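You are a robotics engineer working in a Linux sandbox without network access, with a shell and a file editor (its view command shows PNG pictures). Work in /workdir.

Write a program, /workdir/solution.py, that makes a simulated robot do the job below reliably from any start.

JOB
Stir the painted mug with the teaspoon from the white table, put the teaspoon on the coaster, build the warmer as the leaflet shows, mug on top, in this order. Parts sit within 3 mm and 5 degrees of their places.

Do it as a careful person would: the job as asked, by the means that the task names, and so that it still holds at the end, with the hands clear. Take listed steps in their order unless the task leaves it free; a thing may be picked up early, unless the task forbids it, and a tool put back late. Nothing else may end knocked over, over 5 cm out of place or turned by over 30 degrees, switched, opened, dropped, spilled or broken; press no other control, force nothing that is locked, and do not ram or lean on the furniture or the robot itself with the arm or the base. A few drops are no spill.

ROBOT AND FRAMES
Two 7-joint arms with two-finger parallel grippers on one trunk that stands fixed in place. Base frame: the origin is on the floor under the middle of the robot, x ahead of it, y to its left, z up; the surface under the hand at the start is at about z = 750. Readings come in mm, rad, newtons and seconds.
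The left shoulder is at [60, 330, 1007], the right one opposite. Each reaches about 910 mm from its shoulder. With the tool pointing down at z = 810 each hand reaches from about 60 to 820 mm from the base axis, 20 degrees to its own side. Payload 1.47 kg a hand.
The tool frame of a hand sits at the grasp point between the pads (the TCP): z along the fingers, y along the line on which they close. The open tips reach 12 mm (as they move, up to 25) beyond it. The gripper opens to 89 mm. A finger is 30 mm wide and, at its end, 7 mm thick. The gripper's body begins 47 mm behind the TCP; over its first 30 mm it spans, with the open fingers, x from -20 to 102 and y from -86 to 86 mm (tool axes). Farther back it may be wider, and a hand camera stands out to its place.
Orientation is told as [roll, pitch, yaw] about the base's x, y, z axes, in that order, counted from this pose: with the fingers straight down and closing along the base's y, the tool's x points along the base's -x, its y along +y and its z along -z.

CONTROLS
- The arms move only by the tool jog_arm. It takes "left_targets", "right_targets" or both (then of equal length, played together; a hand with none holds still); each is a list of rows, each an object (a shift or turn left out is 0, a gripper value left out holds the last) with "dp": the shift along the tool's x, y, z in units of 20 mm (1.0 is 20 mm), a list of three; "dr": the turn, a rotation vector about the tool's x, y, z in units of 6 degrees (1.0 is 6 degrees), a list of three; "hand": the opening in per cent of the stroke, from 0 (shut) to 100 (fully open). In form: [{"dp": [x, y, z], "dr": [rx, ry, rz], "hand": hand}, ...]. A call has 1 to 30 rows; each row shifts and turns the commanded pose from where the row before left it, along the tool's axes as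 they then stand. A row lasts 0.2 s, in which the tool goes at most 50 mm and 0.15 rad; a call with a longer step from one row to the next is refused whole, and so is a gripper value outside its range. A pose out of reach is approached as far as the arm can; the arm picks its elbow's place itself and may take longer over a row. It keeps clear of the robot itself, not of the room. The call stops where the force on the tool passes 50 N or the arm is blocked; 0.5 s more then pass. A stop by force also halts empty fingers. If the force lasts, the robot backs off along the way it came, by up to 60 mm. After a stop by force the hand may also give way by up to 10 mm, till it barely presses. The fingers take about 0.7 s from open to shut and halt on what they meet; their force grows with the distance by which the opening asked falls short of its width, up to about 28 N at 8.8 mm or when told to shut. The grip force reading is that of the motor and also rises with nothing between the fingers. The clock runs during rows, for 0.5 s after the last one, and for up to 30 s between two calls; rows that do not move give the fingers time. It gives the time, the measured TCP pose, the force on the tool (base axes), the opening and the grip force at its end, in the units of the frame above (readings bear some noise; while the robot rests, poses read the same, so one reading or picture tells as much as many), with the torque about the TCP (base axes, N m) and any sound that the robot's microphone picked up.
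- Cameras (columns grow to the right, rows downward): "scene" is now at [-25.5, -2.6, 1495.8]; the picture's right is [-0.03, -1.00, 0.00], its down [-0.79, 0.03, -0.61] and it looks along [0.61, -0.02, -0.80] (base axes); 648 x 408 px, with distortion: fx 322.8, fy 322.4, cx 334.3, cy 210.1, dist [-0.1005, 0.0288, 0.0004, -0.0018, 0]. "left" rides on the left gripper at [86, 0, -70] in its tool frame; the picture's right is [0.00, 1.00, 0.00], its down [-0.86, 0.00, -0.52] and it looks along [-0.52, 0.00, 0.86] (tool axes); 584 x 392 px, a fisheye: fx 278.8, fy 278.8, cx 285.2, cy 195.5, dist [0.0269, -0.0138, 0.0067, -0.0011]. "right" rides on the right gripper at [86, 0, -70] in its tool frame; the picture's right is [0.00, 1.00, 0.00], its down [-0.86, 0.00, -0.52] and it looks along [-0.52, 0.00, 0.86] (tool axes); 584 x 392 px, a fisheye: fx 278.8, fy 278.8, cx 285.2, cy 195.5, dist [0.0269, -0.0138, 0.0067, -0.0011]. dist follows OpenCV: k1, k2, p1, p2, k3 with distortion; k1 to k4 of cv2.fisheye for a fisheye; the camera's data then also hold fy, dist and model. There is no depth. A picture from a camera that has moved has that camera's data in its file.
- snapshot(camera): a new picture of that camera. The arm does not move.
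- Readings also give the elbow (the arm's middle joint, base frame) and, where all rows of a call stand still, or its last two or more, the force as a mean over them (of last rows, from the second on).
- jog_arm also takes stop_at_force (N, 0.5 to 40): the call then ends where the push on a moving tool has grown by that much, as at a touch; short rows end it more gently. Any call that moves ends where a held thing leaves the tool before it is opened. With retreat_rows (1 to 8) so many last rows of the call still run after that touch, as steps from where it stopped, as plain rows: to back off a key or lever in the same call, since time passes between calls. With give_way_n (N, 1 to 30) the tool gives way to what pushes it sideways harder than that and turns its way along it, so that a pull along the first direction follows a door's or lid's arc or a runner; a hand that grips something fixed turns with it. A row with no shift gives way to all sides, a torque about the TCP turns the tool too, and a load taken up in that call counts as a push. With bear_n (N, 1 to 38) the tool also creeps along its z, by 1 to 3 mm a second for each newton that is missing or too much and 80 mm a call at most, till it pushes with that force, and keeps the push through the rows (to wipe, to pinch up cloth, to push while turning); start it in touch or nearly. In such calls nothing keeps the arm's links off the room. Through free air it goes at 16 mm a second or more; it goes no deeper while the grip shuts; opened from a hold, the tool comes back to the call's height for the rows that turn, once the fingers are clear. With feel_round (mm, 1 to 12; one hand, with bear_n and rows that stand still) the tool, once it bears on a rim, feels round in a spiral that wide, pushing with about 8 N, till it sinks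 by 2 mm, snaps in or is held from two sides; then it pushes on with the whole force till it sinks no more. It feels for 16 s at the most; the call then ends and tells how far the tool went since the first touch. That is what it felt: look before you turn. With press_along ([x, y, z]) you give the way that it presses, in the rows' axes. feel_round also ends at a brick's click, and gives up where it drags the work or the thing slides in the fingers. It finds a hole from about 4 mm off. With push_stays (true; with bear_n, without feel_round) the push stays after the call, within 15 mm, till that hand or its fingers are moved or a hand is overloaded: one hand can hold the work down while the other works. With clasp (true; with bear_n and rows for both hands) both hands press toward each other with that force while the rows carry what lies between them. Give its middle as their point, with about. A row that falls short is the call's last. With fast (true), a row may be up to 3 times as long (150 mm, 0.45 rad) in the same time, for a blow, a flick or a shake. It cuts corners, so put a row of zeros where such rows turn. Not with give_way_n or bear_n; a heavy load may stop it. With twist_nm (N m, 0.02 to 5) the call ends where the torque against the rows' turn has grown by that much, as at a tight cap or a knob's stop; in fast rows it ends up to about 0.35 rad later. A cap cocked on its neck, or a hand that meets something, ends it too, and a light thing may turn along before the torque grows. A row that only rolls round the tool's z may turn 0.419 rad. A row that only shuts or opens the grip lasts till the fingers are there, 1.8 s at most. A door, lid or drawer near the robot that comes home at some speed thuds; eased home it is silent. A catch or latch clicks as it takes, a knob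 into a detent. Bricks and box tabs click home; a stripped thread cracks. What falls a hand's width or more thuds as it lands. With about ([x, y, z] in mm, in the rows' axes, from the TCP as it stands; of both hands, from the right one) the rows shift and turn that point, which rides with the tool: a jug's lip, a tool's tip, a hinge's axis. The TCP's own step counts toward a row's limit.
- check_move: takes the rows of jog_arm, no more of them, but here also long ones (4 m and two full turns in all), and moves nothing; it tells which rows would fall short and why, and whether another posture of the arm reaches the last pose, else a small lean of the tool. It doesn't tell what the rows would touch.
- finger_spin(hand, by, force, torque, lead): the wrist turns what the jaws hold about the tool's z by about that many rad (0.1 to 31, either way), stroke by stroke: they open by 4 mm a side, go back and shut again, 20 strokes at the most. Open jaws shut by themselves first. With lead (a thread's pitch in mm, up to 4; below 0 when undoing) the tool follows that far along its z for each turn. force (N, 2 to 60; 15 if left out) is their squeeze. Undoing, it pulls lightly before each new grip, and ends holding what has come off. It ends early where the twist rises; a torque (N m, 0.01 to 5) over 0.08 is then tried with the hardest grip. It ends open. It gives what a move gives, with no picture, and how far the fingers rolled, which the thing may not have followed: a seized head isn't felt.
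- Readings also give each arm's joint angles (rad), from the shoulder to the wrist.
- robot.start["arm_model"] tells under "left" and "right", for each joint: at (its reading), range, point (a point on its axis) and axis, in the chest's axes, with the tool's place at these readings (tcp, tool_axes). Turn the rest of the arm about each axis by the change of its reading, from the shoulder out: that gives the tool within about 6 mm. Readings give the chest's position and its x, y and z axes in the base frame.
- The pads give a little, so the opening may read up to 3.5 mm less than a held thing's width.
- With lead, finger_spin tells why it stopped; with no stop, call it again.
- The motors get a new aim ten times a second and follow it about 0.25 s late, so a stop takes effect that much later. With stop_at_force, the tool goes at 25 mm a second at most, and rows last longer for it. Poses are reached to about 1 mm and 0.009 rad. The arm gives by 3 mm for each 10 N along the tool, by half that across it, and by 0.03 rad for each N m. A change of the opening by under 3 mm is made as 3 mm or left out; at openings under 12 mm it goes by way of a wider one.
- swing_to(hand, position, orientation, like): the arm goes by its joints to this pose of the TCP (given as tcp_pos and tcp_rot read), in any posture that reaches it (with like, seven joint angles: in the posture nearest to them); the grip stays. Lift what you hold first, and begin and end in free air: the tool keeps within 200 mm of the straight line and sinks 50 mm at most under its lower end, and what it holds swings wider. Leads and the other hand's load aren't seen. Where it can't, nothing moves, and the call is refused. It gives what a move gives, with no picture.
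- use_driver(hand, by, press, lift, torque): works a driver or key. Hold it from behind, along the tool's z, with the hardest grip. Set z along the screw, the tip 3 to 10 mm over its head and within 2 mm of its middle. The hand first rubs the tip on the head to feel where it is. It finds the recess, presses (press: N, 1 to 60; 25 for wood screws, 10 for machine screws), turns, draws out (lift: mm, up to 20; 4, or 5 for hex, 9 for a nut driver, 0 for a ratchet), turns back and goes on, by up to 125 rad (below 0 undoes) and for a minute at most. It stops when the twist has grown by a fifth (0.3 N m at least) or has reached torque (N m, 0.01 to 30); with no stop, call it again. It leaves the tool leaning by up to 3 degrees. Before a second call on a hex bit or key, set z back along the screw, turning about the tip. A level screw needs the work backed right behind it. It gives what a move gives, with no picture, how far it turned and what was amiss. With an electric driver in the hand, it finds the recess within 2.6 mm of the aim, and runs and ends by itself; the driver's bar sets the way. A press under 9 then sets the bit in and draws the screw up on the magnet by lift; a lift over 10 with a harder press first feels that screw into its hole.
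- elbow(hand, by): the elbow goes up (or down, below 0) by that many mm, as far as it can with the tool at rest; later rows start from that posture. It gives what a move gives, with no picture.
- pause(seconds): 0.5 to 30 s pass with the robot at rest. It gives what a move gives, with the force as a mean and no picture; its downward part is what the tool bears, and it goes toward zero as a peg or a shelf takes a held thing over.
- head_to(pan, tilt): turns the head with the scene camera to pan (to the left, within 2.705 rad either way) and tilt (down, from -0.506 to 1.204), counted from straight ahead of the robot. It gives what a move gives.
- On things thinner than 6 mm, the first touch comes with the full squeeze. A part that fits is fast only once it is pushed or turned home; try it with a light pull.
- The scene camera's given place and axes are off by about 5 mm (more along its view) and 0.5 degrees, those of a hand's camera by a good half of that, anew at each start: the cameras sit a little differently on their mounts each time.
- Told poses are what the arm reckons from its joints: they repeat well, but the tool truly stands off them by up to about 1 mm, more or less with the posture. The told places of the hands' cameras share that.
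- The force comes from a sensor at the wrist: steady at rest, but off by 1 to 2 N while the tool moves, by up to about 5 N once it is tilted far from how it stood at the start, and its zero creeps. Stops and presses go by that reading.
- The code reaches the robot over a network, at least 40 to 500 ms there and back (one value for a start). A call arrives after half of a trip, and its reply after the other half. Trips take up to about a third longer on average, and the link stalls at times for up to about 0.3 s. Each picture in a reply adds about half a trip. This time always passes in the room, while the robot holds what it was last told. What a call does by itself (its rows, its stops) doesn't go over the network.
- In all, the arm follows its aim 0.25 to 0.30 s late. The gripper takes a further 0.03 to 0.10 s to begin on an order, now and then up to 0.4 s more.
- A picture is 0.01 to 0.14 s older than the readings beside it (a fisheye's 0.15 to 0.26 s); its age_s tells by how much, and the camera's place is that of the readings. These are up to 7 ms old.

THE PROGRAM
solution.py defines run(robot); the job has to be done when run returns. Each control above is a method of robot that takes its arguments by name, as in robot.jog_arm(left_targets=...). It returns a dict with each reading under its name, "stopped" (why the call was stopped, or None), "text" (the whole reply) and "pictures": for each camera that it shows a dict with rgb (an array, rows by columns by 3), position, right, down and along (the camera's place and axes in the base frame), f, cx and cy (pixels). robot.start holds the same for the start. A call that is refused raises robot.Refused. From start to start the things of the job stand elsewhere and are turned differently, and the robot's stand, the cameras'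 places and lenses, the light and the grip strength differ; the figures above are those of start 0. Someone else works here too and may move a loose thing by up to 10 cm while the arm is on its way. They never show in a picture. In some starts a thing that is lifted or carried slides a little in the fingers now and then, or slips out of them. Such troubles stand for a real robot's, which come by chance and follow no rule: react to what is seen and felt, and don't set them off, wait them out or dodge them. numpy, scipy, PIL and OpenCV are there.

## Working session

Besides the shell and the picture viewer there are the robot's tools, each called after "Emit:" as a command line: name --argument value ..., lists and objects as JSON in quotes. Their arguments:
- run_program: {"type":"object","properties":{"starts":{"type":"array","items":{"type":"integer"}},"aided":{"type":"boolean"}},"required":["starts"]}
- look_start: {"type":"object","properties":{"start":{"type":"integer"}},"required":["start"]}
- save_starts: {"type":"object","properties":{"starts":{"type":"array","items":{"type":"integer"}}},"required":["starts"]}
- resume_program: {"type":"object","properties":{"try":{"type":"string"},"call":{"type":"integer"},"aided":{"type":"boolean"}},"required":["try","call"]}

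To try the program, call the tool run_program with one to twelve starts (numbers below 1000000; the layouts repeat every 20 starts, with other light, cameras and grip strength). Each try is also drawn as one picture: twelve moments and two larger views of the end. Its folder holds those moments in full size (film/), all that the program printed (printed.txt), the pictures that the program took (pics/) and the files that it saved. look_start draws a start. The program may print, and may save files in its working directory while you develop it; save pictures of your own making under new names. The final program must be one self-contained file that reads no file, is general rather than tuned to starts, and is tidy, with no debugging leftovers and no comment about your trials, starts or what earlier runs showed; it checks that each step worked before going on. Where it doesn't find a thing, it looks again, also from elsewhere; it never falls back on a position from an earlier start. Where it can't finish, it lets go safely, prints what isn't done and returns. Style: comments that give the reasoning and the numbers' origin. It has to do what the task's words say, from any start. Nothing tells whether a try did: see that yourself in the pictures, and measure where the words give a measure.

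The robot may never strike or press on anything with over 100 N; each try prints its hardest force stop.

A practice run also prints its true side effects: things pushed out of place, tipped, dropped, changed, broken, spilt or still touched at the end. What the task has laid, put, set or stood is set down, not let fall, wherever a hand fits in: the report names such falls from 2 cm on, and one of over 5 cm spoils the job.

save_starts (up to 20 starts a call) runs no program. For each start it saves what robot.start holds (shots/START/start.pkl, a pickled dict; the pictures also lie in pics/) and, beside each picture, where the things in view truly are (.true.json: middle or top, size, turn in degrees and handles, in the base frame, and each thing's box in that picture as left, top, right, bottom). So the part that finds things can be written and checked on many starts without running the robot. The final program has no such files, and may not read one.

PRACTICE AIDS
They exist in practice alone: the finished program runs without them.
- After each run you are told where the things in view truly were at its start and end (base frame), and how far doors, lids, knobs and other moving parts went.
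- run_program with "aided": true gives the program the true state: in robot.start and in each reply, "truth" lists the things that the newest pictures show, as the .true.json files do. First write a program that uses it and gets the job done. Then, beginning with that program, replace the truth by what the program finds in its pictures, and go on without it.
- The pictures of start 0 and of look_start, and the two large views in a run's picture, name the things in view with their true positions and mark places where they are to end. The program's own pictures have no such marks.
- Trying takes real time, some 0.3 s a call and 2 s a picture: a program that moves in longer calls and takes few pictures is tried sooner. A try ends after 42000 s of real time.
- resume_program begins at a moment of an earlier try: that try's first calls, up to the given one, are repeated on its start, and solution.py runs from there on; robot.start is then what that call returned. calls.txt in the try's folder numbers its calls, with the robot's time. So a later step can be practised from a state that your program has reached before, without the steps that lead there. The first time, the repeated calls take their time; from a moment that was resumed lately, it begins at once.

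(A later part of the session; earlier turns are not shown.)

View /workdir/view/a.png

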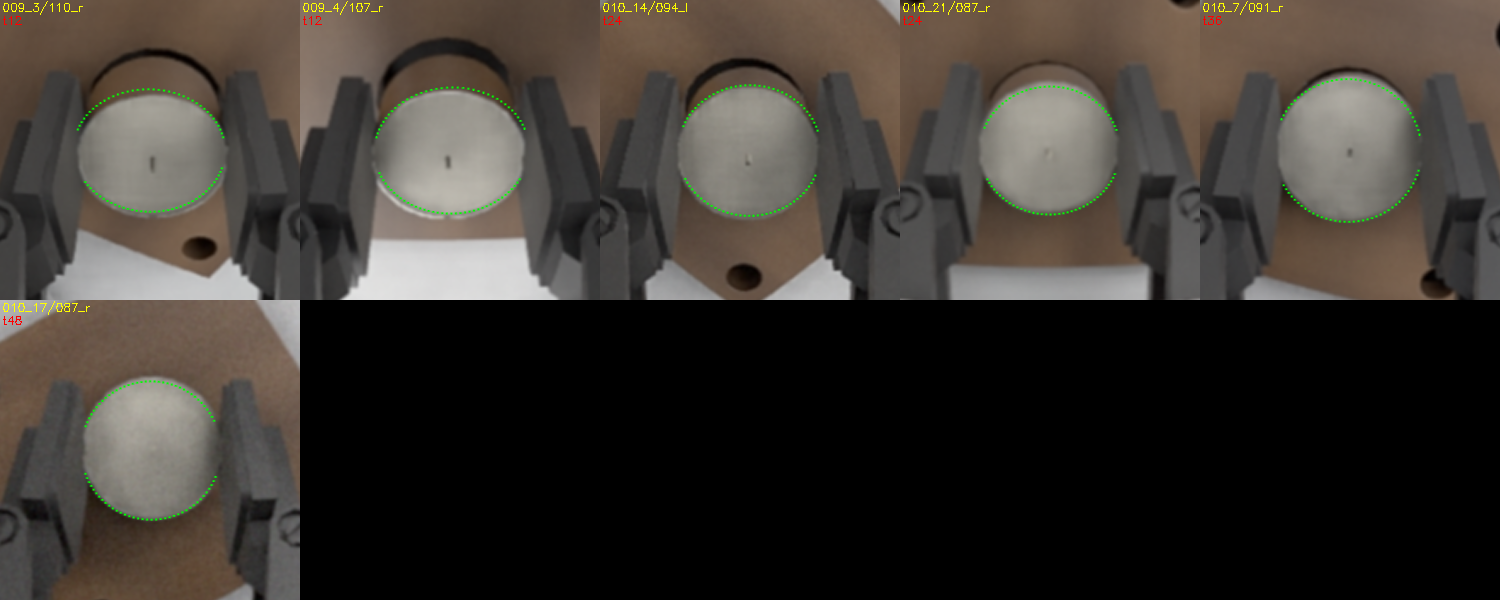

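```bash
cd /workdir && ls && wc -l src/* dev/* && cat dev/build.sh dev/foot.py dev/L
```

```text
dev
old
pics
runs
shots
solution.py
src
start0
view
  123 src/1_geom.py
  255 src/2_things.py
  281 src/3_vision.py
  195 src/4_arm.py
  184 src/5_plan.py
  254 src/6_job.py
    2 dev/L
   30 dev/base0.py
   61 dev/base1.py
    6 dev/build.sh
   28 dev/cam.py
   15 dev/data.py
   57 dev/dry.py
   20 dev/exp.py
   67 dev/foot.py
  159 dev/job_aided.py
    3 dev/log.sh
   17 dev/mont.py
   21 dev/plantest.py
   11 dev/summ.py
   42 dev/vt.py
 1831 total
#!/bin/bash
# build.sh final | build.sh dev [extra python files or 'code' ...]
cd /workdir; cat src/*.py > solution.py
[ "$1" = final ] && exit
cat dev/foot.py >> solution.py; shift
for x in "$@"; do if [ -f "$x" ]; then cat "$x"; else echo "$x"; fi >> solution.py; done


# ======== dev only: logging (truth, where given, is only logged, never used)
import pickle, time, traceback, sys
np.set_printoptions(precision=1,suppress=True,linewidth=250)
_LOG=open('log.txt','w'); _T0=time.time(); _SHOTS=[]; _J=[]; _TRUTH=[[]]
_NAMES={'teaspoon':'teaspoon','mug':'painted mug','coaster':'coaster','base':'warmer base','board':'warmer board','tea light':'tea light','leg':'warmer leg','grate':'warmer grate'}
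_MID={'teaspoon':(0,0,7),'mug':(18.5,0,51.5),'coaster':(0,0,3),'base':(0,0,9),'board':(0,0,12),'tea light':(0,0,11),'leg':(0,0,35),'grate':(0,0,9)}
_print=print
def log(*a): _print(*a,file=_LOG,flush=True)
def print(*a): _print(*a); log('PRINT',*a)
def _vs(th):
    c=[t for t in _TRUTH[0] if t['name']==_NAMES[th.kind]]
    if not c: return ''
    mid=carry(th.pose,_MID[th.kind]); t=min(c,key=lambda t:norm(t['centre']-mid)); d=mid-t['centre']
    n={'base':4,'grate':4,'board':4,'mug':1,'teaspoon':1}.get(th.kind)
    return f"{'ERR' if norm(d)>3.5 else 'err'} {d} tilt {angle(th.pose[:3,2],Z):.0f}/{t['tilt']}"+(f" dyaw {wrap((bearing(th.pose[:3,0])-t['yaw'])*n)/n:.1f}" if n else '')
def _wrap(owner,name):
    def deco(f):
        old=owner[name] if isinstance(owner,dict) else getattr(owner,name)
        new=lambda *a,**k:f(old,*a,**k)
        owner.__setitem__(name,new) if isinstance(owner,dict) else setattr(owner,name,new)
    return deco
_N=[0]
@_wrap(Arm,'call')
def _(old,s,control,**k):
    _N[0]+=1
    try: r=old(s,control,**k)
    except Trouble as e: log('   .',_N[0],'REFUSED',str(e)[:200]); raise
    if control=='check_move':
        if 'fall short' in r['text']: log('   .',_N[0],'check',r['text'][r['text'].find('('):][:150])
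    elif control=='snapshot':
        _TRUTH[0]=r.get('truth',[]); f=sys._getframe(); tags=[]
        while f: tags.append(f.f_code.co_name); th=f.f_locals.get('thing') if f.f_code.co_name in('inspect','last_look') else None; tags+=[_J[0].things.index(th)] if th else []; f=f.f_back
        tags=[t for t in tags if isinstance(t,int) or t in('survey','inspect','last_look','take','bring','put','place','stir')]
        _SHOTS.append(dict(n=_N[0],side=s.side,tool=s.pose,width=s.width,truth=_TRUTH[0],tag='survey' if tags[:1]==['survey'] else tags,pic={a:b for a,b in r['pictures'][s.side].items() if a!='rgb'},load=s.load and (s.load.kind,s.load.local.copy()),things=[(t.kind,t.pose.copy(),t is s.load) for t in _J[0].things]))
        log('   .',_N[0],'snap',len(_SHOTS)-1,tags)
    else:
        g=lambda n:np.array(r[f'{s.side}_{n}']); P=frame(g('tcp_pos'),Rotation.from_euler('xyz',g('tcp_rot')).as_matrix()@FINGERS_DOWN)
        extra=[l.split('; the commanded')[0].replace('the force on the tool changed by as much as was asked','touch')[:140] for l in r['text'].split('\n') if not l.startswith(('left','right','chest','head','time_s'))]
        log('   .',_N[0],f'{time.time()-_T0:.0f}',r['time_s'],s.side[0],len(k.get(s.side+'_targets',[])) or control,P[:3,3],'h',round(heading_of(P)),'t',round(90-angle(P[:3,0],Z)),'F',g('contact_force'),'w',g('width'),'j',np.degrees(g('joint angles'))[2:].round().astype(int),*extra)
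    return r
@_wrap(globals(),'locate')
def _(old,th,views,things,guesses):
    was=th.pose; t0=time.time(); _SC.clear(); ok=old(th,views,things,guesses); d=gap(was,th.pose)
    log('LOC' if ok else 'MISS',th.kind,len(views),'views',len(guesses),'guesses','first %.2f best %.2f'%(_SC[0],max(_SC)),'share %.2f'%views[-1].share(th,things),th.place,'moved %.1f %.1f'%d,_vs(th),'%.1fs'%(time.time()-t0)); return ok
_SC=[]
@_wrap(globals(),'fit')
def _(old,*a): s=old(*a); _SC.append(s); return s
@_wrap(globals(),'check_grip')
def _(old,v):
    if v.load is None: return
    was=v.load.pose; _SC.clear(); old(v); d=gap(was,v.load.pose)
    log('SLID' if d[0]>.01 else 'grip',v.load.kind,['%.2f'%s for s in _SC],v.load.place-was[:3,3],'%.1f'%d[1],_vs(v.load))
@_wrap(Room,'plan')
def _(old,s,th,goals):
    t0=time.time(); a,g=old(s,th,goals); G=th.pose@g; log('PLAN',th.kind,a.side,round(heading_of(G)),round(90-angle(G[:3,0],Z)),'%.1fs'%(time.time()-t0)); return a,g
@_wrap(Job,'__init__')
def _(old,s,robot): _J[:]=[s]; old(s,robot)
@_wrap(Job,'put')
def _(old,s,arm,goal):
    n=len(_SHOTS); k=arm.load.kind; r=old(s,arm,goal); log('PUT',k,len(_SHOTS)-n-1); return r
@_wrap(globals(),'run')
def _(old,robot):
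    try: old(robot); log('END')
    except Exception: log(traceback.format_exc()); raise
    finally: pickle.dump(_SHOTS,open('shots.pkl','wb'))
#!/bin/bash
sed 's/  */ /g; s/\[ /[/g; s/ \]/]/g; s/stopped in row \([0-9]*\) ([a-z]* hand):/@\1/; s/ [0-9]* views [0-9]* guesses//; s/ [0-9.]*s$//' /workdir/runs/$1_start$2/log.txt
```

```bash
cd /workdir && cat src/1_geom.py src/2_things.py
```

```text
"""Stir the mug, lay the teaspoon on the coaster, build the mug warmer.

The leaflet's steps: (1) the base, (2) the tea light into its pocket, (3) four
legs, pins up, into its sockets, (4) the grate, tabs up, onto the pins, (5) the
mug onto the middle of the grate, its handle running the way the tabs run.

Things are found by colour in top views and then measured by fitting their
edges in the hand cameras' pictures. For every thing that is carried, the arm,
the grip and the final turn are chosen together, by reach and by clearance.
Lengths are in mm, angles in degrees, forces in N; poses are 4 x 4 matrices.
"""
import collections
import contextlib
import copy
import functools
import itertools

import cv2
import numpy as np
from scipy import ndimage
from scipy.interpolate import CubicSpline
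from scipy.spatial import ConvexHull
from scipy.spatial.transform import Rotation

TABLE = 750.0
X, Y, Z = np.eye(3)
inv = np.linalg.inv
norm = np.linalg.norm


class Trouble(Exception):
    """A step went wrong; it may be tried again after a fresh look."""


# ------------------------------------------------------------------ geometry

def frame(position=(0, 0, 0), axes=None):
    pose = np.eye(4)
    pose[:3, 3] = position
    if axes is not None:
        pose[:3, :3] = axes
    return pose


def shift(x=0.0, y=0.0, z=0.0):
    return frame((x, y, z))


def turn(axis, degrees):
    return frame(axes=Rotation.from_rotvec(axis * degrees, degrees=True).as_matrix())


def carry(pose, points):
    """Points of a frame, told in the frame above it (for one pose or many)."""
    return np.asarray(points, float) @ np.swapaxes(pose[..., :3, :3], -1, -2) + (
        pose[:3, 3] if pose.ndim == 2 else pose[..., None, :3, 3])


def wrap(degrees):
    return (degrees + 180) % 360 - 180


def bearing(vector):
    return np.degrees(np.arctan2(vector[1], vector[0]))


def unit(vectors):
    return vectors / (norm(vectors, axis=-1, keepdims=True) + 1e-9)


def dot(a, b):
    return np.sum(a * b, axis=-1)


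def angle(a, b):
    return np.degrees(np.arccos(np.clip(dot(unit(a), unit(b)), -1, 1)))


def gap(a, b):
    """Distance and angle between two poses."""
    return (norm(a[:3, 3] - b[:3, 3]),
            np.degrees(Rotation.from_matrix(a[:3, :3].T @ b[:3, :3]).magnitude()))


def unlikeness(poses, pose):
    """One measure for both, for many poses: a degree counts like 3 mm."""
    return norm((poses - pose) * (120, 120, 120, 1), axis=(1, 2))


def raised(pose, height):
    return shift(z=height) @ pose


def at_least(pose, points, height):
    """The pose, raised if need be until none of its points is under a height."""
    return raised(pose, max(0, height - carry(pose, points)[:, 2].min()))


def aim(heading, tilt):
    """The tool pointing down, its camera on the side `heading`; `tilt` swings
    the fingers to that side, which brings the camera on top."""
    return turn(Z, heading) @ turn(Y, -tilt) @ np.diag([1.0, -1.0, -1.0, 1.0])


def heading_of(pose):
    return bearing(pose[:3, 1]) + 90


def line(start, end, step=40.0, spin=7.5, long_way=False):
    """Poses after `start` up to `end`, within a row's limits (50 mm, 8.6 deg).
    Heading and tilt change apart, so that a level load stays level."""
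    swing = wrap(heading_of(end) - heading_of(start))
    if long_way:
        swing -= np.copysign(360, swing)
    rest = Rotation.from_matrix((inv(start) @ turn(Z, -swing) @ end)[:3, :3]).as_rotvec(degrees=True)
    way = end[:3, 3] - start[:3, 3]
    count = max(1, int(np.ceil(max(norm(way) / step, (abs(swing) + norm(rest)) / spin) - 1e-6)))
    part = np.arange(1, count + 1)[:, None] / count
    poses = np.tile(np.eye(4), (count, 1, 1))
    poses[:, :3, 3] = start[:3, 3] + part * way
    poses[:, :3, :3] = (Rotation.from_rotvec(part * swing * Z, degrees=True).as_matrix() @ start[:3, :3]
                        @ Rotation.from_rotvec(part * rest, degrees=True).as_matrix())
    return list(poses)


# -------------------------------------------------------------------- shapes

def corner(a, b):
    """Signed distance from a right-angled corner, given those from its sides."""
    return np.hypot(np.maximum(a, 0), np.maximum(b, 0)) + np.minimum(np.maximum(a, b), 0)


def spokes(count):
    around = np.arange(count) * 2 * np.pi / count
    return np.outer(np.cos(around), X) + np.outer(np.sin(around), Y)


class Box:
    """A block, given by its ranges along x, y and z."""

    def __init__(self, xs, ys, zs):
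        ranges = np.array([xs, ys, zs], float)
        self.middle, self.half = ranges.mean(1), np.ptp(ranges, axis=1) / 2

    def girth(self, step):
        """Points round it at half its height, and the normals there."""
        points, normals = [], []
        for out, along in ((X, Y), (-X, Y), (Y, X), (-Y, X)):
            for part in np.linspace(-1, 1, int(2 * self.half @ along / step) + 2):
                points.append(self.middle + (out + part * along) * self.half)
                normals.append(out)
        return np.array(points), np.array(normals)

    def skin(self, step):
        levels = np.linspace(-1, 1, int(2 * self.half[2] / step) + 2) * self.half[2]
        ring = np.vstack([self.girth(step)[0], self.middle])
        return np.unique(np.vstack([ring + level * Z for level in levels]), axis=0)

    def beside(self, own):
        return corner(abs(own[..., 0]) - self.half[0], abs(own[..., 1]) - self.half[1])

    def distance(self, points):
        own = points - self.middle
        return corner(self.beside(own), abs(own[..., 2]) - self.half[2])

    def blocks(self, starts, ways, margin):
        """Which of the straight ways lead through it."""
        own, half = starts - self.middle, self.half + margin
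        ends = (np.array([-half, half])[:, None] - own) / (ways + 1e-9)
        enter, leave = np.maximum(ends.min(0).max(1), 0), np.minimum(ends.max(0).min(1), 1)
        nearest = np.clip(-dot(own[:, :2], ways[:, :2]) / (dot(ways[:, :2], ways[:, :2]) + 1e-9), enter, leave)
        return (enter < leave) & (self.beside(own + nearest[:, None] * ways) < margin + 0.01)


class Disc(Box):
    """An upright cylinder."""

    def __init__(self, radius, zs, x=0.0, y=0.0):
        super().__init__((x - radius, x + radius), (y - radius, y + radius), zs)

    def girth(self, step):
        normals = spokes(max(12, int(2 * np.pi * self.half[0] / step)))
        return self.middle + self.half[0] * normals, normals

    def beside(self, own):
        return np.hypot(own[..., 0], own[..., 1]) - self.half[0]


# An edge is a function of the eye's place. It gives points on the edge and, for
# each, the way out of the shape, at right angles to the line of sight.

def outwards(points, tangents, normals, eye):
    across = unit(np.cross(tangents, points - eye))
    return points, across * np.sign(dot(across, normals))[:, None]


def rim(shape, step=2.0):
    """The edge round a shape's top face."""
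    points, normals = shape.girth(step)
    return lambda eye: outwards(points + shape.half * Z, np.cross(Z, normals), normals, eye)


def outline(shape, step=3.0):
    """The edges between a face that the eye sees and one that it doesn't."""
    ring, normals = shape.girth(step)
    edges = [(point + end * shape.half, normal, end) for point, normal in zip(ring, normals) for end in (Z, -Z)]
    if not isinstance(shape, Disc):
        edges += [(shape.middle + (a + b) * shape.half + level * Z, a, b) for a in (X, -X) for b in (Y, -Y)
                  for level in np.arange(step / 2 - shape.half[2], shape.half[2], step)]
    points, one, other = map(np.array, zip(*edges))

    def seen_from(eye):
        on = dot(one, eye - points) * dot(other, eye - points) < 0
        return outwards(points[on], np.cross(one, other)[on], (one + other)[on], eye)
    return seen_from


def tube(stations, step=2.0):
    """Both sides of a round rod through stations (x, y, z, radius)."""
    stations = np.array(stations, float)
    run = np.append(0, np.cumsum(norm(np.diff(stations[:, :3], axis=0), axis=1)))
    rod = np.array([np.interp(np.arange(step / 2, run[-1], step), run, column) for column in stations.T]).T

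    def seen_from(eye):
        across = np.cross(unit(np.gradient(rod[:, :3], axis=0)), unit(rod[:, :3] - eye))
        keep = np.diff(np.cumsum(norm(across, axis=1)).round(), prepend=0) > 0     # fewer where seen end on
        out = np.vstack([unit(across[keep]), -unit(across[keep])])
        both = np.tile(rod[keep], (2, 1))
        return both[:, :3] + both[:, 3:] * out, out
    return seen_from


def loop(half, step=2.0):
    """A smooth closed edge, given by points of its half with y >= 0, from +x to -x."""
    half = np.array(half, float)
    corners = np.vstack([half, half[-2::-1] * (1, -1, 1)])
    run = np.append(0, np.cumsum(norm(np.diff(corners, axis=0), axis=1)))
    curve, at = CubicSpline(run, corners, bc_type='periodic'), np.arange(0, run[-1], step)
    return lambda eye: outwards(curve(at), curve(at, 1), np.cross(curve(at, 1), Z), eye)


# -------------------------------------------------------------------- things
# Sizes were measured in rectified close-ups. A thing's frame has its origin in
# the middle of its underside, z up; x points to the spoon's bowl, to the mug's
# handle, along the grate's tabs, and on the board from the rack to the grate.

SOCKETS = [(43, 43), (43, -43), (-43, -43), (-43, 43)]      # also the grate's holes
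VENTS = [(0, 0), (20, 0), (-20, 0), (0, 20), (0, -20)]
RACK_HOLES = [(-88, 6), (-88, 42), (-48, 6), (-48, 42)]
BASE_TOP, BASE_FLOOR = 18.0, 4.0    # the pocket and the sockets are equally deep
BOARD_TOP, RACK_TOP, RAIL_TOP = 8.0, 24.0, 16.0
LEG_SHOULDER, LEG_TOP = 62.0, 70.0
PLATE = 3.0                         # the grate's thickness
COASTER_TOP = 6.0
MUG_RIM, MUG_FLOOR, MUG_RADIUS = 103.0, 7.0, 40.5
BOWL = np.array([47.0, 0.0, 6.0])   # middle of the spoon's bowl, 23 mm behind its tip

SOLIDS = {
    'teaspoon': [Box((-70, 30), (-3.5, 3.5), (0, 12)), Disc(14, (0, 12), 44), Disc(11, (0, 12), 59)],
    'mug': [Disc(MUG_RADIUS, (0, MUG_RIM)), Box((38, 78), (-7, 7), (25, 97))],
    'coaster': [Disc(50, (0, COASTER_TOP))],
    'base': [Box((-56, 56), (-56, 56), (0, BASE_TOP))],
    'board': [Box((-105, 105), (-60, 60), (0, BOARD_TOP)), Box((-101, -35), (-8, 56), (BOARD_TOP, RACK_TOP))],
    'tea light': [Disc(19, (0, 21))],
    'leg': [Disc(6, (0, LEG_SHOULDER)), Disc(2.5, (LEG_SHOULDER, LEG_TOP))],
    'grate': [Box((-55, 55), (-55, 55), (0, PLATE))] + [Box((-30, 30), (52 * y, 55 * y), (0, 18)) for y in (1, -1)],
}

# How the inside of an edge differs from its outside: weights for red, green and
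# blue. Polished metal and through holes may differ in any way.
DARK, EITHER = (-0.3, -0.4, -0.3), None
WARM, BLUE, CREAM = (1, 0, -1), (-1, 0, 1), (2.5, 1, -1.5)

EDGES = {   # where they differ from the solids, it is by bevels
    'teaspoon': [(tube([(-68, 0, 1, 3.7), (-48, 0, 1.8, 3.9), (-20, 0, 7.5, 2.4), (10, 0, 12.5, 1.3), (24, 0, 11, 1.7)]),
                  EITHER),
                 (loop([(69.5, 0, 11), (63, 8.7, 11), (45, 13.8, 9.5), (31, 8.5, 10), (27, 0, 10)], 1), EITHER)],
    'mug': [(tube([(*(39.5 * spoke[:2]), 102, 1.4) for spoke in spokes(90)], 4), BLUE),
            (tube([(44, 0, 88, 6), (53, 0, 91.5, 5.8), (64, 0, 87, 5.5), (71, 0, 77, 5.3), (72.5, 0, 65, 5)], 1.5),
             EITHER),
            (tube([(70, 0, 86, 5), (74, 0, 78, 4.8), (75, 0, 70, 4)], 1), BLUE)],
    'coaster': [(outline(Disc(49.6, (1, 5))), WARM)],
    'base': [(outline(Box((-55.8, 55.8), (-55.8, 55.8), (1.2, BASE_TOP))), DARK), (rim(Disc(20, (0, BASE_TOP)), 3), DARK)]
            + [(rim(Disc(6.15, (0, BASE_TOP), *socket), 1.2), DARK) for socket in SOCKETS],
    'board': [(outline(Box((-104.5, 104.5), (-58.5, 59.5), (0, 7)), 5), DARK), (outline(SOLIDS['board'][1], 2), WARM)],
    'tea light': [(rim(Disc(18.8, (0, 21)), 1.2), CREAM)],
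    'leg': [(tube([(0, 0, 1, 6), (0, 0, 61, 6)], 3), EITHER), (outline(Disc(6, (0.7, 61.5)), 0.7), EITHER),
            (tube([(0, 0, 62, 2.5), (0, 0, 69, 2.5)], 1), EITHER), (outline(Disc(2.5, (62, 69.3)), 0.7), EITHER)],
    'grate': [(outline(solid), DARK) for solid in SOLIDS['grate']]
             + [(rim(Disc(3.9, (0, PLATE / 2), *hole)), EITHER) for hole in SOCKETS]
             + [(rim(Disc(4.5, (0, PLATE / 2), *hole)), EITHER) for hole in VENTS],
}


class Thing:
    """A thing and where it is believed to be. It rides along with its parent:
    the board or base it sits in, or the hand that holds it. Until it has been
    seen it is kept under the floor, out of everything's way."""

    def __init__(self, kind, pose=shift(z=-1000), parent=None, solids=None):
        self.kind, self.local, self.parent = kind, pose, parent
        self.solids, self.edges = solids or SOLIDS[kind], EDGES.get(kind)

    @property
    def pose(self):
        return self.local if self.parent is None else self.parent.pose @ self.local

    @pose.setter
    def pose(self, pose):
        self.local = pose if self.parent is None else inv(self.parent.pose) @ pose

    @property
    def place(self):
        return self.pose[:3, 3]

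    def skin(self):
        """Points on its surface, in its own frame."""
        return np.vstack([solid.skin(20) for solid in self.solids])

    def ride_on(self, parent):
        pose = self.pose
        self.parent = parent
        self.pose = pose

    def distance(self, points):
        """How far points of the base frame are from it (below 0: inside)."""
        own = carry(inv(self.pose), points)
        return np.min([solid.distance(own) for solid in self.solids], axis=0)

    def hides(self, points, eye, margin):
        own = carry(inv(self.pose), np.vstack([eye, points]))
        return np.any([solid.blocks(own[1:], own[0] - own[1:], margin) for solid in self.solids], axis=0)


# ---------------------------------------------------------------------- hand

STROKE = 89.0


def tip_reach(opening):
    """How far the tips stand beyond the TCP (felt against the table)."""
    return np.interp(opening, [0, 25, 40, 60, 81, 89], [25, 25.2, 24.4, 21.7, 15.5, 12.7])


def fingers(opening):
    half, tip = opening / 2, tip_reach(opening)
    return [Box((-15, 15), (side * half, side * (half + thick)), (tip - 50, tip - short))
            for thick, short in ((7, 0), (14, 15)) for side in (1, -1)]


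def finger_edges(opening):
    """The edges of the open fingers that their own camera sees against the table."""
    runs = [((15, 7.6, -14), (15, 7.6, -3.5), Y), ((15, 2.5, -2), (15, 6, -2), Z),            # the finger's end
            ((11, 0, -2.1), (-11, 0, -2.1), -Y), ((-14.1, 0, -6), (-14.1, 0, -32), -Y)]         # its pad
    one = np.array([(point + (0, opening / 2, tip_reach(opening)), np.subtract(b, a), out)
                    for a, b, out in runs for point in np.linspace(a, b, 12)])
    return lambda eye: outwards(*np.vstack([one, one * (1, -1, 1)]).swapaxes(0, 1), eye)


def knuckles(opening):
    """The links from the fingers to the gripper's body, and that body's front."""
    half, root = opening / 2, tip_reach(opening) - 36
    return [Box((-15, 15), (side * inner, side * outer), (-62, reach)) for side in (1, -1)
            for inner, outer, reach in ((half + 5, half + 24, root), (half + 15, 53 + 0.36 * opening, root - 14))
            ] + [Box((-34, 34), (-50, 50), (-150, -75)), Box((-21, 21), (-50, 50), (-75, -47))]


@functools.lru_cache
def finger_points(opening):
    return np.vstack([part.skin(13) for part in fingers(opening)])


@functools.lru_cache
def body_points(opening):
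    """The hand behind its fingers, as measured in the other hand's pictures."""
    back, camera = Box((-56, -36), (-25, 25), (-118, -72)), Box((78, 108), (-13, 13), (-92, -62))
    return np.vstack([part.skin(35) for part in knuckles(opening) + [back, camera, Disc(48, (-280, -180))]])
```

```bash
cd /workdir && cat src/3_vision.py
```

```text
# -------------------------------------------------------------------- seeing

class Sight:
    """What a hand's camera can see with the tool at some pose."""

    def __init__(self, arm, tool):
        self.arm, self.tool, self.lens = arm, tool, arm.lens
        self.told = tool @ arm.camera
        self.screens = [Thing('hand', tool, solids=fingers(arm.width) + knuckles(arm.width))]
        self.load = arm.load
        if arm.load is not None:
            self.screens.append(Thing(arm.load.kind, tool @ arm.load.local))

    @property
    def pose(self):
        return self.told @ self.arm.mount_error

    def project(self, points):
        """Pixels (column, row) of points, by OpenCV's fisheye model."""
        own, lens = carry(inv(self.pose), points), self.lens
        off_axis = np.hypot(own[..., 0], own[..., 1]) + 1e-9
        theta = np.minimum(np.arctan2(off_axis, own[..., 2]), 1.5)
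        radius = theta * np.polyval([*lens['dist'][::-1], 1], theta ** 2)
        return own[..., :2] * (radius / off_axis)[..., None] * (lens['f'], lens['fy']) + (lens['cx'], lens['cy'])

    def sees(self, points, things=(), owner=None):
        """Which points are in the picture (it is black from 61 degrees off the
        axis on), and not behind the hand, its load or the things."""
        eye, pixels = self.pose[:3, 3], self.project(points)
        seen = ((pixels > 3) & (pixels + 4 < self.lens['rgb'].shape[1::-1])).all(1)
        seen &= angle(points - eye, self.pose[:3, 2]) < 59
        screens = self.screens[:1] if owner is self.load else self.screens
        for thing in screens + [thing for thing in things if thing not in (owner, self.load)]:
            seen &= ~thing.hides(points, eye, 1.0)
        return seen

    def edges(self, thing, things=()):
        """The visible points of a thing's edges, with their ways out, their colour
        weights (0 for either contrast), and the share of all points they make."""
        eye = carry(inv(thing.pose), self.pose[:3, 3])
        parts = [edge(eye) for edge, _ in thing.edges]
        own, out = (np.vstack(column) for column in zip(*parts))
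        weights = np.repeat([contrast or (0, 0, 0) for _, contrast in thing.edges], [len(p) for p, _ in parts], axis=0)
        points = carry(thing.pose, own)
        seen = self.sees(points, things, thing)
        return points[seen], out[seen] @ thing.pose[:3, :3].T, weights[seen], seen.mean()

    def share(self, thing, things):
        return self.edges(thing, things)[3]


class View(Sight):
    """A picture. Its colours are told as parts of the white table's colour, which
    takes out the light and the camera's colour cast."""

    def __init__(self, arm, picture):
        super().__init__(arm, arm.pose)
        self.told = camera_pose(picture)
        rgb = cv2.GaussianBlur(picture['rgb'].astype(np.float32), (0, 0), 0.7)
        few = rgb[::4, ::4].reshape(-1, 3)
        low, high = np.percentile(few[:, 1], [55, 85])      # the table fills most of a picture
        self.rgb = rgb / np.median(few[(few[:, 1] >= low) & (few[:, 1] <= high)], axis=0)

    def colours(self, pixels):
        return cv2.remap(self.rgb, pixels.astype(np.float32), None, cv2.INTER_CUBIC, borderMode=cv2.BORDER_REPLICATE)

    def evidence(self, thing, things, offsets):
        """For each visible edge point: its place, its way out in pixels per mm, and
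        how strong an edge of the right kind lies at each offset along that way."""
        points, out, weights, _ = self.edges(thing, things)
        if not len(points):
            return points, out, np.zeros((0, len(offsets)))
        size = norm(points - self.pose[:3, 3], axis=1)[:, None] / self.lens['f']
        pixels = self.project(points[:, None] + offsets[:, None] * (size * out)[:, None])
        colours, along = self.colours(pixels), unit(pixels[:, -1:] - pixels[:, :1])[..., ::-1] * (1, -1)
        light = ndimage.maximum_filter1d(colours.mean(2), 15, axis=1) + 0.2

        def contrast(change):
            any_way = np.maximum(abs(change @ DARK), abs(change @ WARM) * 0.8)
            return np.where(weights.any(1, keepdims=True), -dot(change, weights[:, None]), any_way)

        askew = abs(contrast(self.colours(pixels + along) - self.colours(pixels - along))) / 2
        strength = (contrast(np.gradient(colours, offsets, axis=1)) - askew) / light
        return points, out / size, np.maximum(strength, 0) / FAINT_EDGE


FAINT_EDGE = 0.02       # change of brightness per pixel; about twice what grain makes


def camera_pose(picture):
    axes = np.transpose([picture['right'], picture['down'], picture['along']])
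    return frame(picture['position'], Rotation.from_matrix(axes).as_matrix())


def fit(thing, views, things, spread, pivot=None):
    """Move a thing until its edges lie on those in the pictures.

    `spread` tells how far off it may be along and about the axes of `pivot` (by
    default its own frame). Returns how well the edges are borne out, 0 to 1."""
    start, spread = thing.pose, np.array(spread, float)
    pivot = start if pivot is None else pivot
    moved = np.zeros(6)     # in units of the spread
    for first in (True, False, False):
        offsets = np.arange(-40, 40.1, 1.0) if first else np.arange(-6, 6.1, 0.5)
        points, out, strength = map(np.vstack, zip(*(view.evidence(thing, things, offsets) for view in views)))
        if len(points) < 12:
            return 0.0
        out = out @ pivot[:3, :3]
        lever = np.hstack([out, np.radians(np.cross(carry(inv(pivot), points), out))]) * spread
        step = np.zeros(6)
        if first:
            # Many moves are tried at once, lest the nearest edge is taken for the right one.
            trials = np.random.default_rng(0).normal(size=(1500, 6)) * np.linspace(0, 1.6, 1500)[:, None]
            near = ndimage.gaussian_filter1d(ndimage.maximum_filter1d(strength / (1 + strength), 3), 1)
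            at = np.clip(np.rint(trials @ lever.T + 40).astype(int), 0, 80)
            step = trials[np.argmax(near[np.arange(len(near)), at].mean(1) - 0.003 * dot(trials, trials))]
        for blur in np.linspace(2.5 if first else 1.5, 1, 8):
            now = lever @ step
            pull = strength ** 3 * np.exp(-0.5 * ((offsets - now[:, None]) / blur) ** 2) + 1e-12
            miss = pull @ offsets / pull.sum(1) - now
            trust = pull.max(1) / (1 + pull.max(1)) / (1 + (miss / blur) ** 4)
            weighted = 0.2 * lever.T * trust    # neighbouring points err alike
            step = step + np.linalg.solve(weighted @ lever + np.eye(6), weighted @ miss - moved - step)
        moved += step
        change = moved * spread
        thing.pose = pivot @ frame(change[:3]) @ turn(change[3:], 1) @ inv(pivot) @ start
    return trust.mean()


def ramp(value, low, high):
    return np.clip((value - low) / (high - low), 0, 1)


def warmth(rgb):
    return np.log((rgb[..., 0] + 0.03) / (rgb[..., 2] + 0.03))


# How much each pixel looks like a material, 0 to 1. Against the table, wood and
# cork have a warmth of about 0.7, wax of 0.12 and the mug's rim of -0.7.

def wood(rgb):
    return ramp(warmth(rgb), 0.15, 0.4)


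def wax(rgb):
    return ramp(warmth(rgb), 0.02, 0.1) * ramp(warmth(rgb), 0.35, 0.22) * ramp(rgb[..., 1], 0.5, 0.65)


def blue(rgb):
    return ramp(warmth(rgb), -0.05, -0.35)


def dark(rgb):
    return ramp(rgb[..., 0], 0.7, 0.5) * (1 - wood(rgb) / 2)


def black(rgb):
    return ramp(rgb[..., 0], 0.5, 0.3) * (1 - wood(rgb))


def steel(rgb):
    """Polished steel mirrors the room, so it is lighter or darker than what it lies on."""
    grey = np.clip(120 * rgb[..., 1], 0, 255).astype(np.uint8)
    ground = cv2.medianBlur(grey, 41).astype(np.float32) + 1
    return np.maximum(ramp(abs(grey / ground - 1), 0.04, 0.2), dark(rgb))


# How each kind is searched for: the height and material that stand out; the turns
# that give different footprints, and those that only its edges tell apart; how far
# off a first guess may be; and the least score of a true fit.
Look = collections.namedtuple('Look', 'height material turns twins spread least')
LOOKS = {
    'base': Look(14, wood, range(-42, 48, 6), [0], (3, 3, 1, 0, 0, 4), 0.6),
    'coaster': Look(4, wood, [0], [0], (3, 3, 1, 0, 0, 0), 0.7),
    'board': Look(10, dark, range(0, 180, 5), [0, 180], (3, 3, 1, 0, 0, 3), 0.5),
    'grate': Look(10, black, range(0, 90, 6), [0, 90], (3, 3, 2, 1, 1, 3), 0.42),
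    'mug': Look(102, blue, [0], range(0, 360, 15), (3, 3, 1, 0, 0, 5), 0.48),
    'tea light': Look(23, wax, [0], [0], (3, 3, 4, 12, 12, 0), 0.6),
    'teaspoon': Look(7, steel, range(0, 360, 4), [0, 180], (3, 3, 1, 0, 1, 4), 0.45),
    'leg': Look(6, steel, range(0, 360, 8), [0], (1.5, 1.5, 1, 1, 1, 0), 0.45),
}
# How things may lie, if not just upright on the table.
LYING = {
    'tea light': [shift(z=7)],      # on the table, on the board or across its edge
    'grate': [shift(z=4), shift(z=RAIL_TOP)],
    'leg': [shift(z=height + 6) @ turn(Y, 90) @ shift(z=-35) for height in (0, BOARD_TOP, BASE_TOP)],
}
CELL = 2.0


def top_view(views, things, look, low, high):
    """The material's likeness on a level plane between two corners, as a mean of
    all views that see a spot; near views count most."""
    counts = np.ceil(np.subtract(high, low) / (5 * CELL)).astype(int)
    spots = np.append(low, TABLE + look.height) + 5 * CELL * (grid(*counts) + (0.4, 0.4, 0))

    def finer(coarse):
        return cv2.resize(coarse.astype(np.float32), None, fx=5, fy=5)

    total, weights = 0.0, 1e-4
    for view in views:
        seen = finer(view.sees(spots.reshape(-1, 3), things).reshape(counts)) > 0.99
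        weight = seen * finer((300 / norm(spots - view.pose[:3, 3], axis=2)) ** 4)
        total += weight * cv2.remap(look.material(view.rgb), finer(view.project(spots)), None, cv2.INTER_LINEAR)
        weights += weight
    return total / weights


def grid(rows, columns):
    return np.moveaxis(np.mgrid[:rows, :columns, :1], 0, -1)[:, :, 0]


def likely_poses(thing, views, things, lying, low, high):
    """The few places where a top view best matches the thing's footprint, as it
    is when it lies in the pose `lying`: a list of (likelihood, pose)."""
    look, skin = LOOKS[thing.kind], carry(lying, thing.skin)
    top = top_view(views, [other for other in things if other.kind == 'mug' != thing.kind], look, low, high)
    size = int((norm(skin[:, :2], axis=1).max() + 24) / CELL)
    spots = CELL * (grid(2 * size + 1, 2 * size + 1) - (size, size, 0))
    matches, fringes = [], []
    for degrees in look.turns:
        if thing.kind == 'mug':
            outside = abs(norm(spots, axis=2) - 39.5) - 1.5     # only its rim is blue
        else:
            outside = Thing(thing.kind, turn(Z, degrees) @ lying).distance(spots + (skin[:, 2].min() + 2.5) * Z)
        matches.append(sum(cv2.filter2D(image, -1, part / part.sum(), borderType=cv2.BORDER_CONSTANT)
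                           for image, part in ((top, outside < 0), (1 - top, abs(outside - 6.5) < 3.5))) - 1)
        fringes.append(np.argwhere(abs(outside - 20) < 2) - size)
    best, which = np.max(matches, axis=0), np.argmax(matches, axis=0)
    peaks = np.argwhere((best == ndimage.maximum_filter(best, 21)) & (best > max(0.2, 0.6 * best.max())))
    found = []
    for i, j in peaks:
        # A thing ends at its footprint; a shadow or an edge that looks like it runs on.
        runs_on = ndimage.map_coordinates(top, (fringes[which[i, j]] + (i, j)).T, order=0, cval=1).max()
        found.append((best[i, j] - runs_on / 2, shift(*(low + CELL * np.array([i, j])), TABLE), look.turns[which[i, j]]))
    return [(likelihood, place @ turn(Z, degrees + twin) @ lying)
            for likelihood, place, degrees in sorted(found, key=lambda one: -one[0])[:4] for twin in look.twins]


def measure(thing, views, things):
    look = LOOKS[thing.kind]
    return fit(thing, views, things, look.spread, thing.pose @ shift(z=look.height))


def locate(thing, views, things, guesses):
    """Fit a thing from each guess (likelihood, pose) and keep the best, if any is good."""
    was, found = thing.pose, []
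    for likelihood, guess in guesses:
        thing.pose = guess
        score = measure(thing, views, things)
        if score > LOOKS[thing.kind].least:
            found.append((score + likelihood / 2, thing.pose))
    thing.pose = max(found, key=lambda pair: pair[0])[1] if found else was
    return bool(found)


def fit_load(view, spread, slide=0.0):
    """Fit the thing in the hand. Its spread is told along and about the level way
    ahead, the line on which the fingers close, and the vertical."""
    thing, was = view.load, view.load.pose
    thing.pose = raised(was, -slide)
    score = fit(thing, [view], [], spread, frame(view.tool[:3, 3]) @ turn(Z, heading_of(view.tool)))
    fitted, thing.pose = thing.pose, was
    return score, fitted


def check_grip(view):
    """See whether the load has slid in the fingers, which it does downwards. Small
    changes are left out: the grip itself tells its place better."""
    if view.load is not None:
        fits = [fit_load(view, (0.4, 0.3, 0.7, 0.6, 0.8, 0.2), slide) for slide in [0, -3, *range(3, 24, 2)]]
        score, pose = max(fits, key=lambda pair: pair[0])
        if score > max(fits[0][0] + 0.08, 0.5):
            view.load.pose = pose


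def is_even(view, mug):
    """Whether the drink has one colour: unmixed powder floats as a brown patch."""
    return True
```

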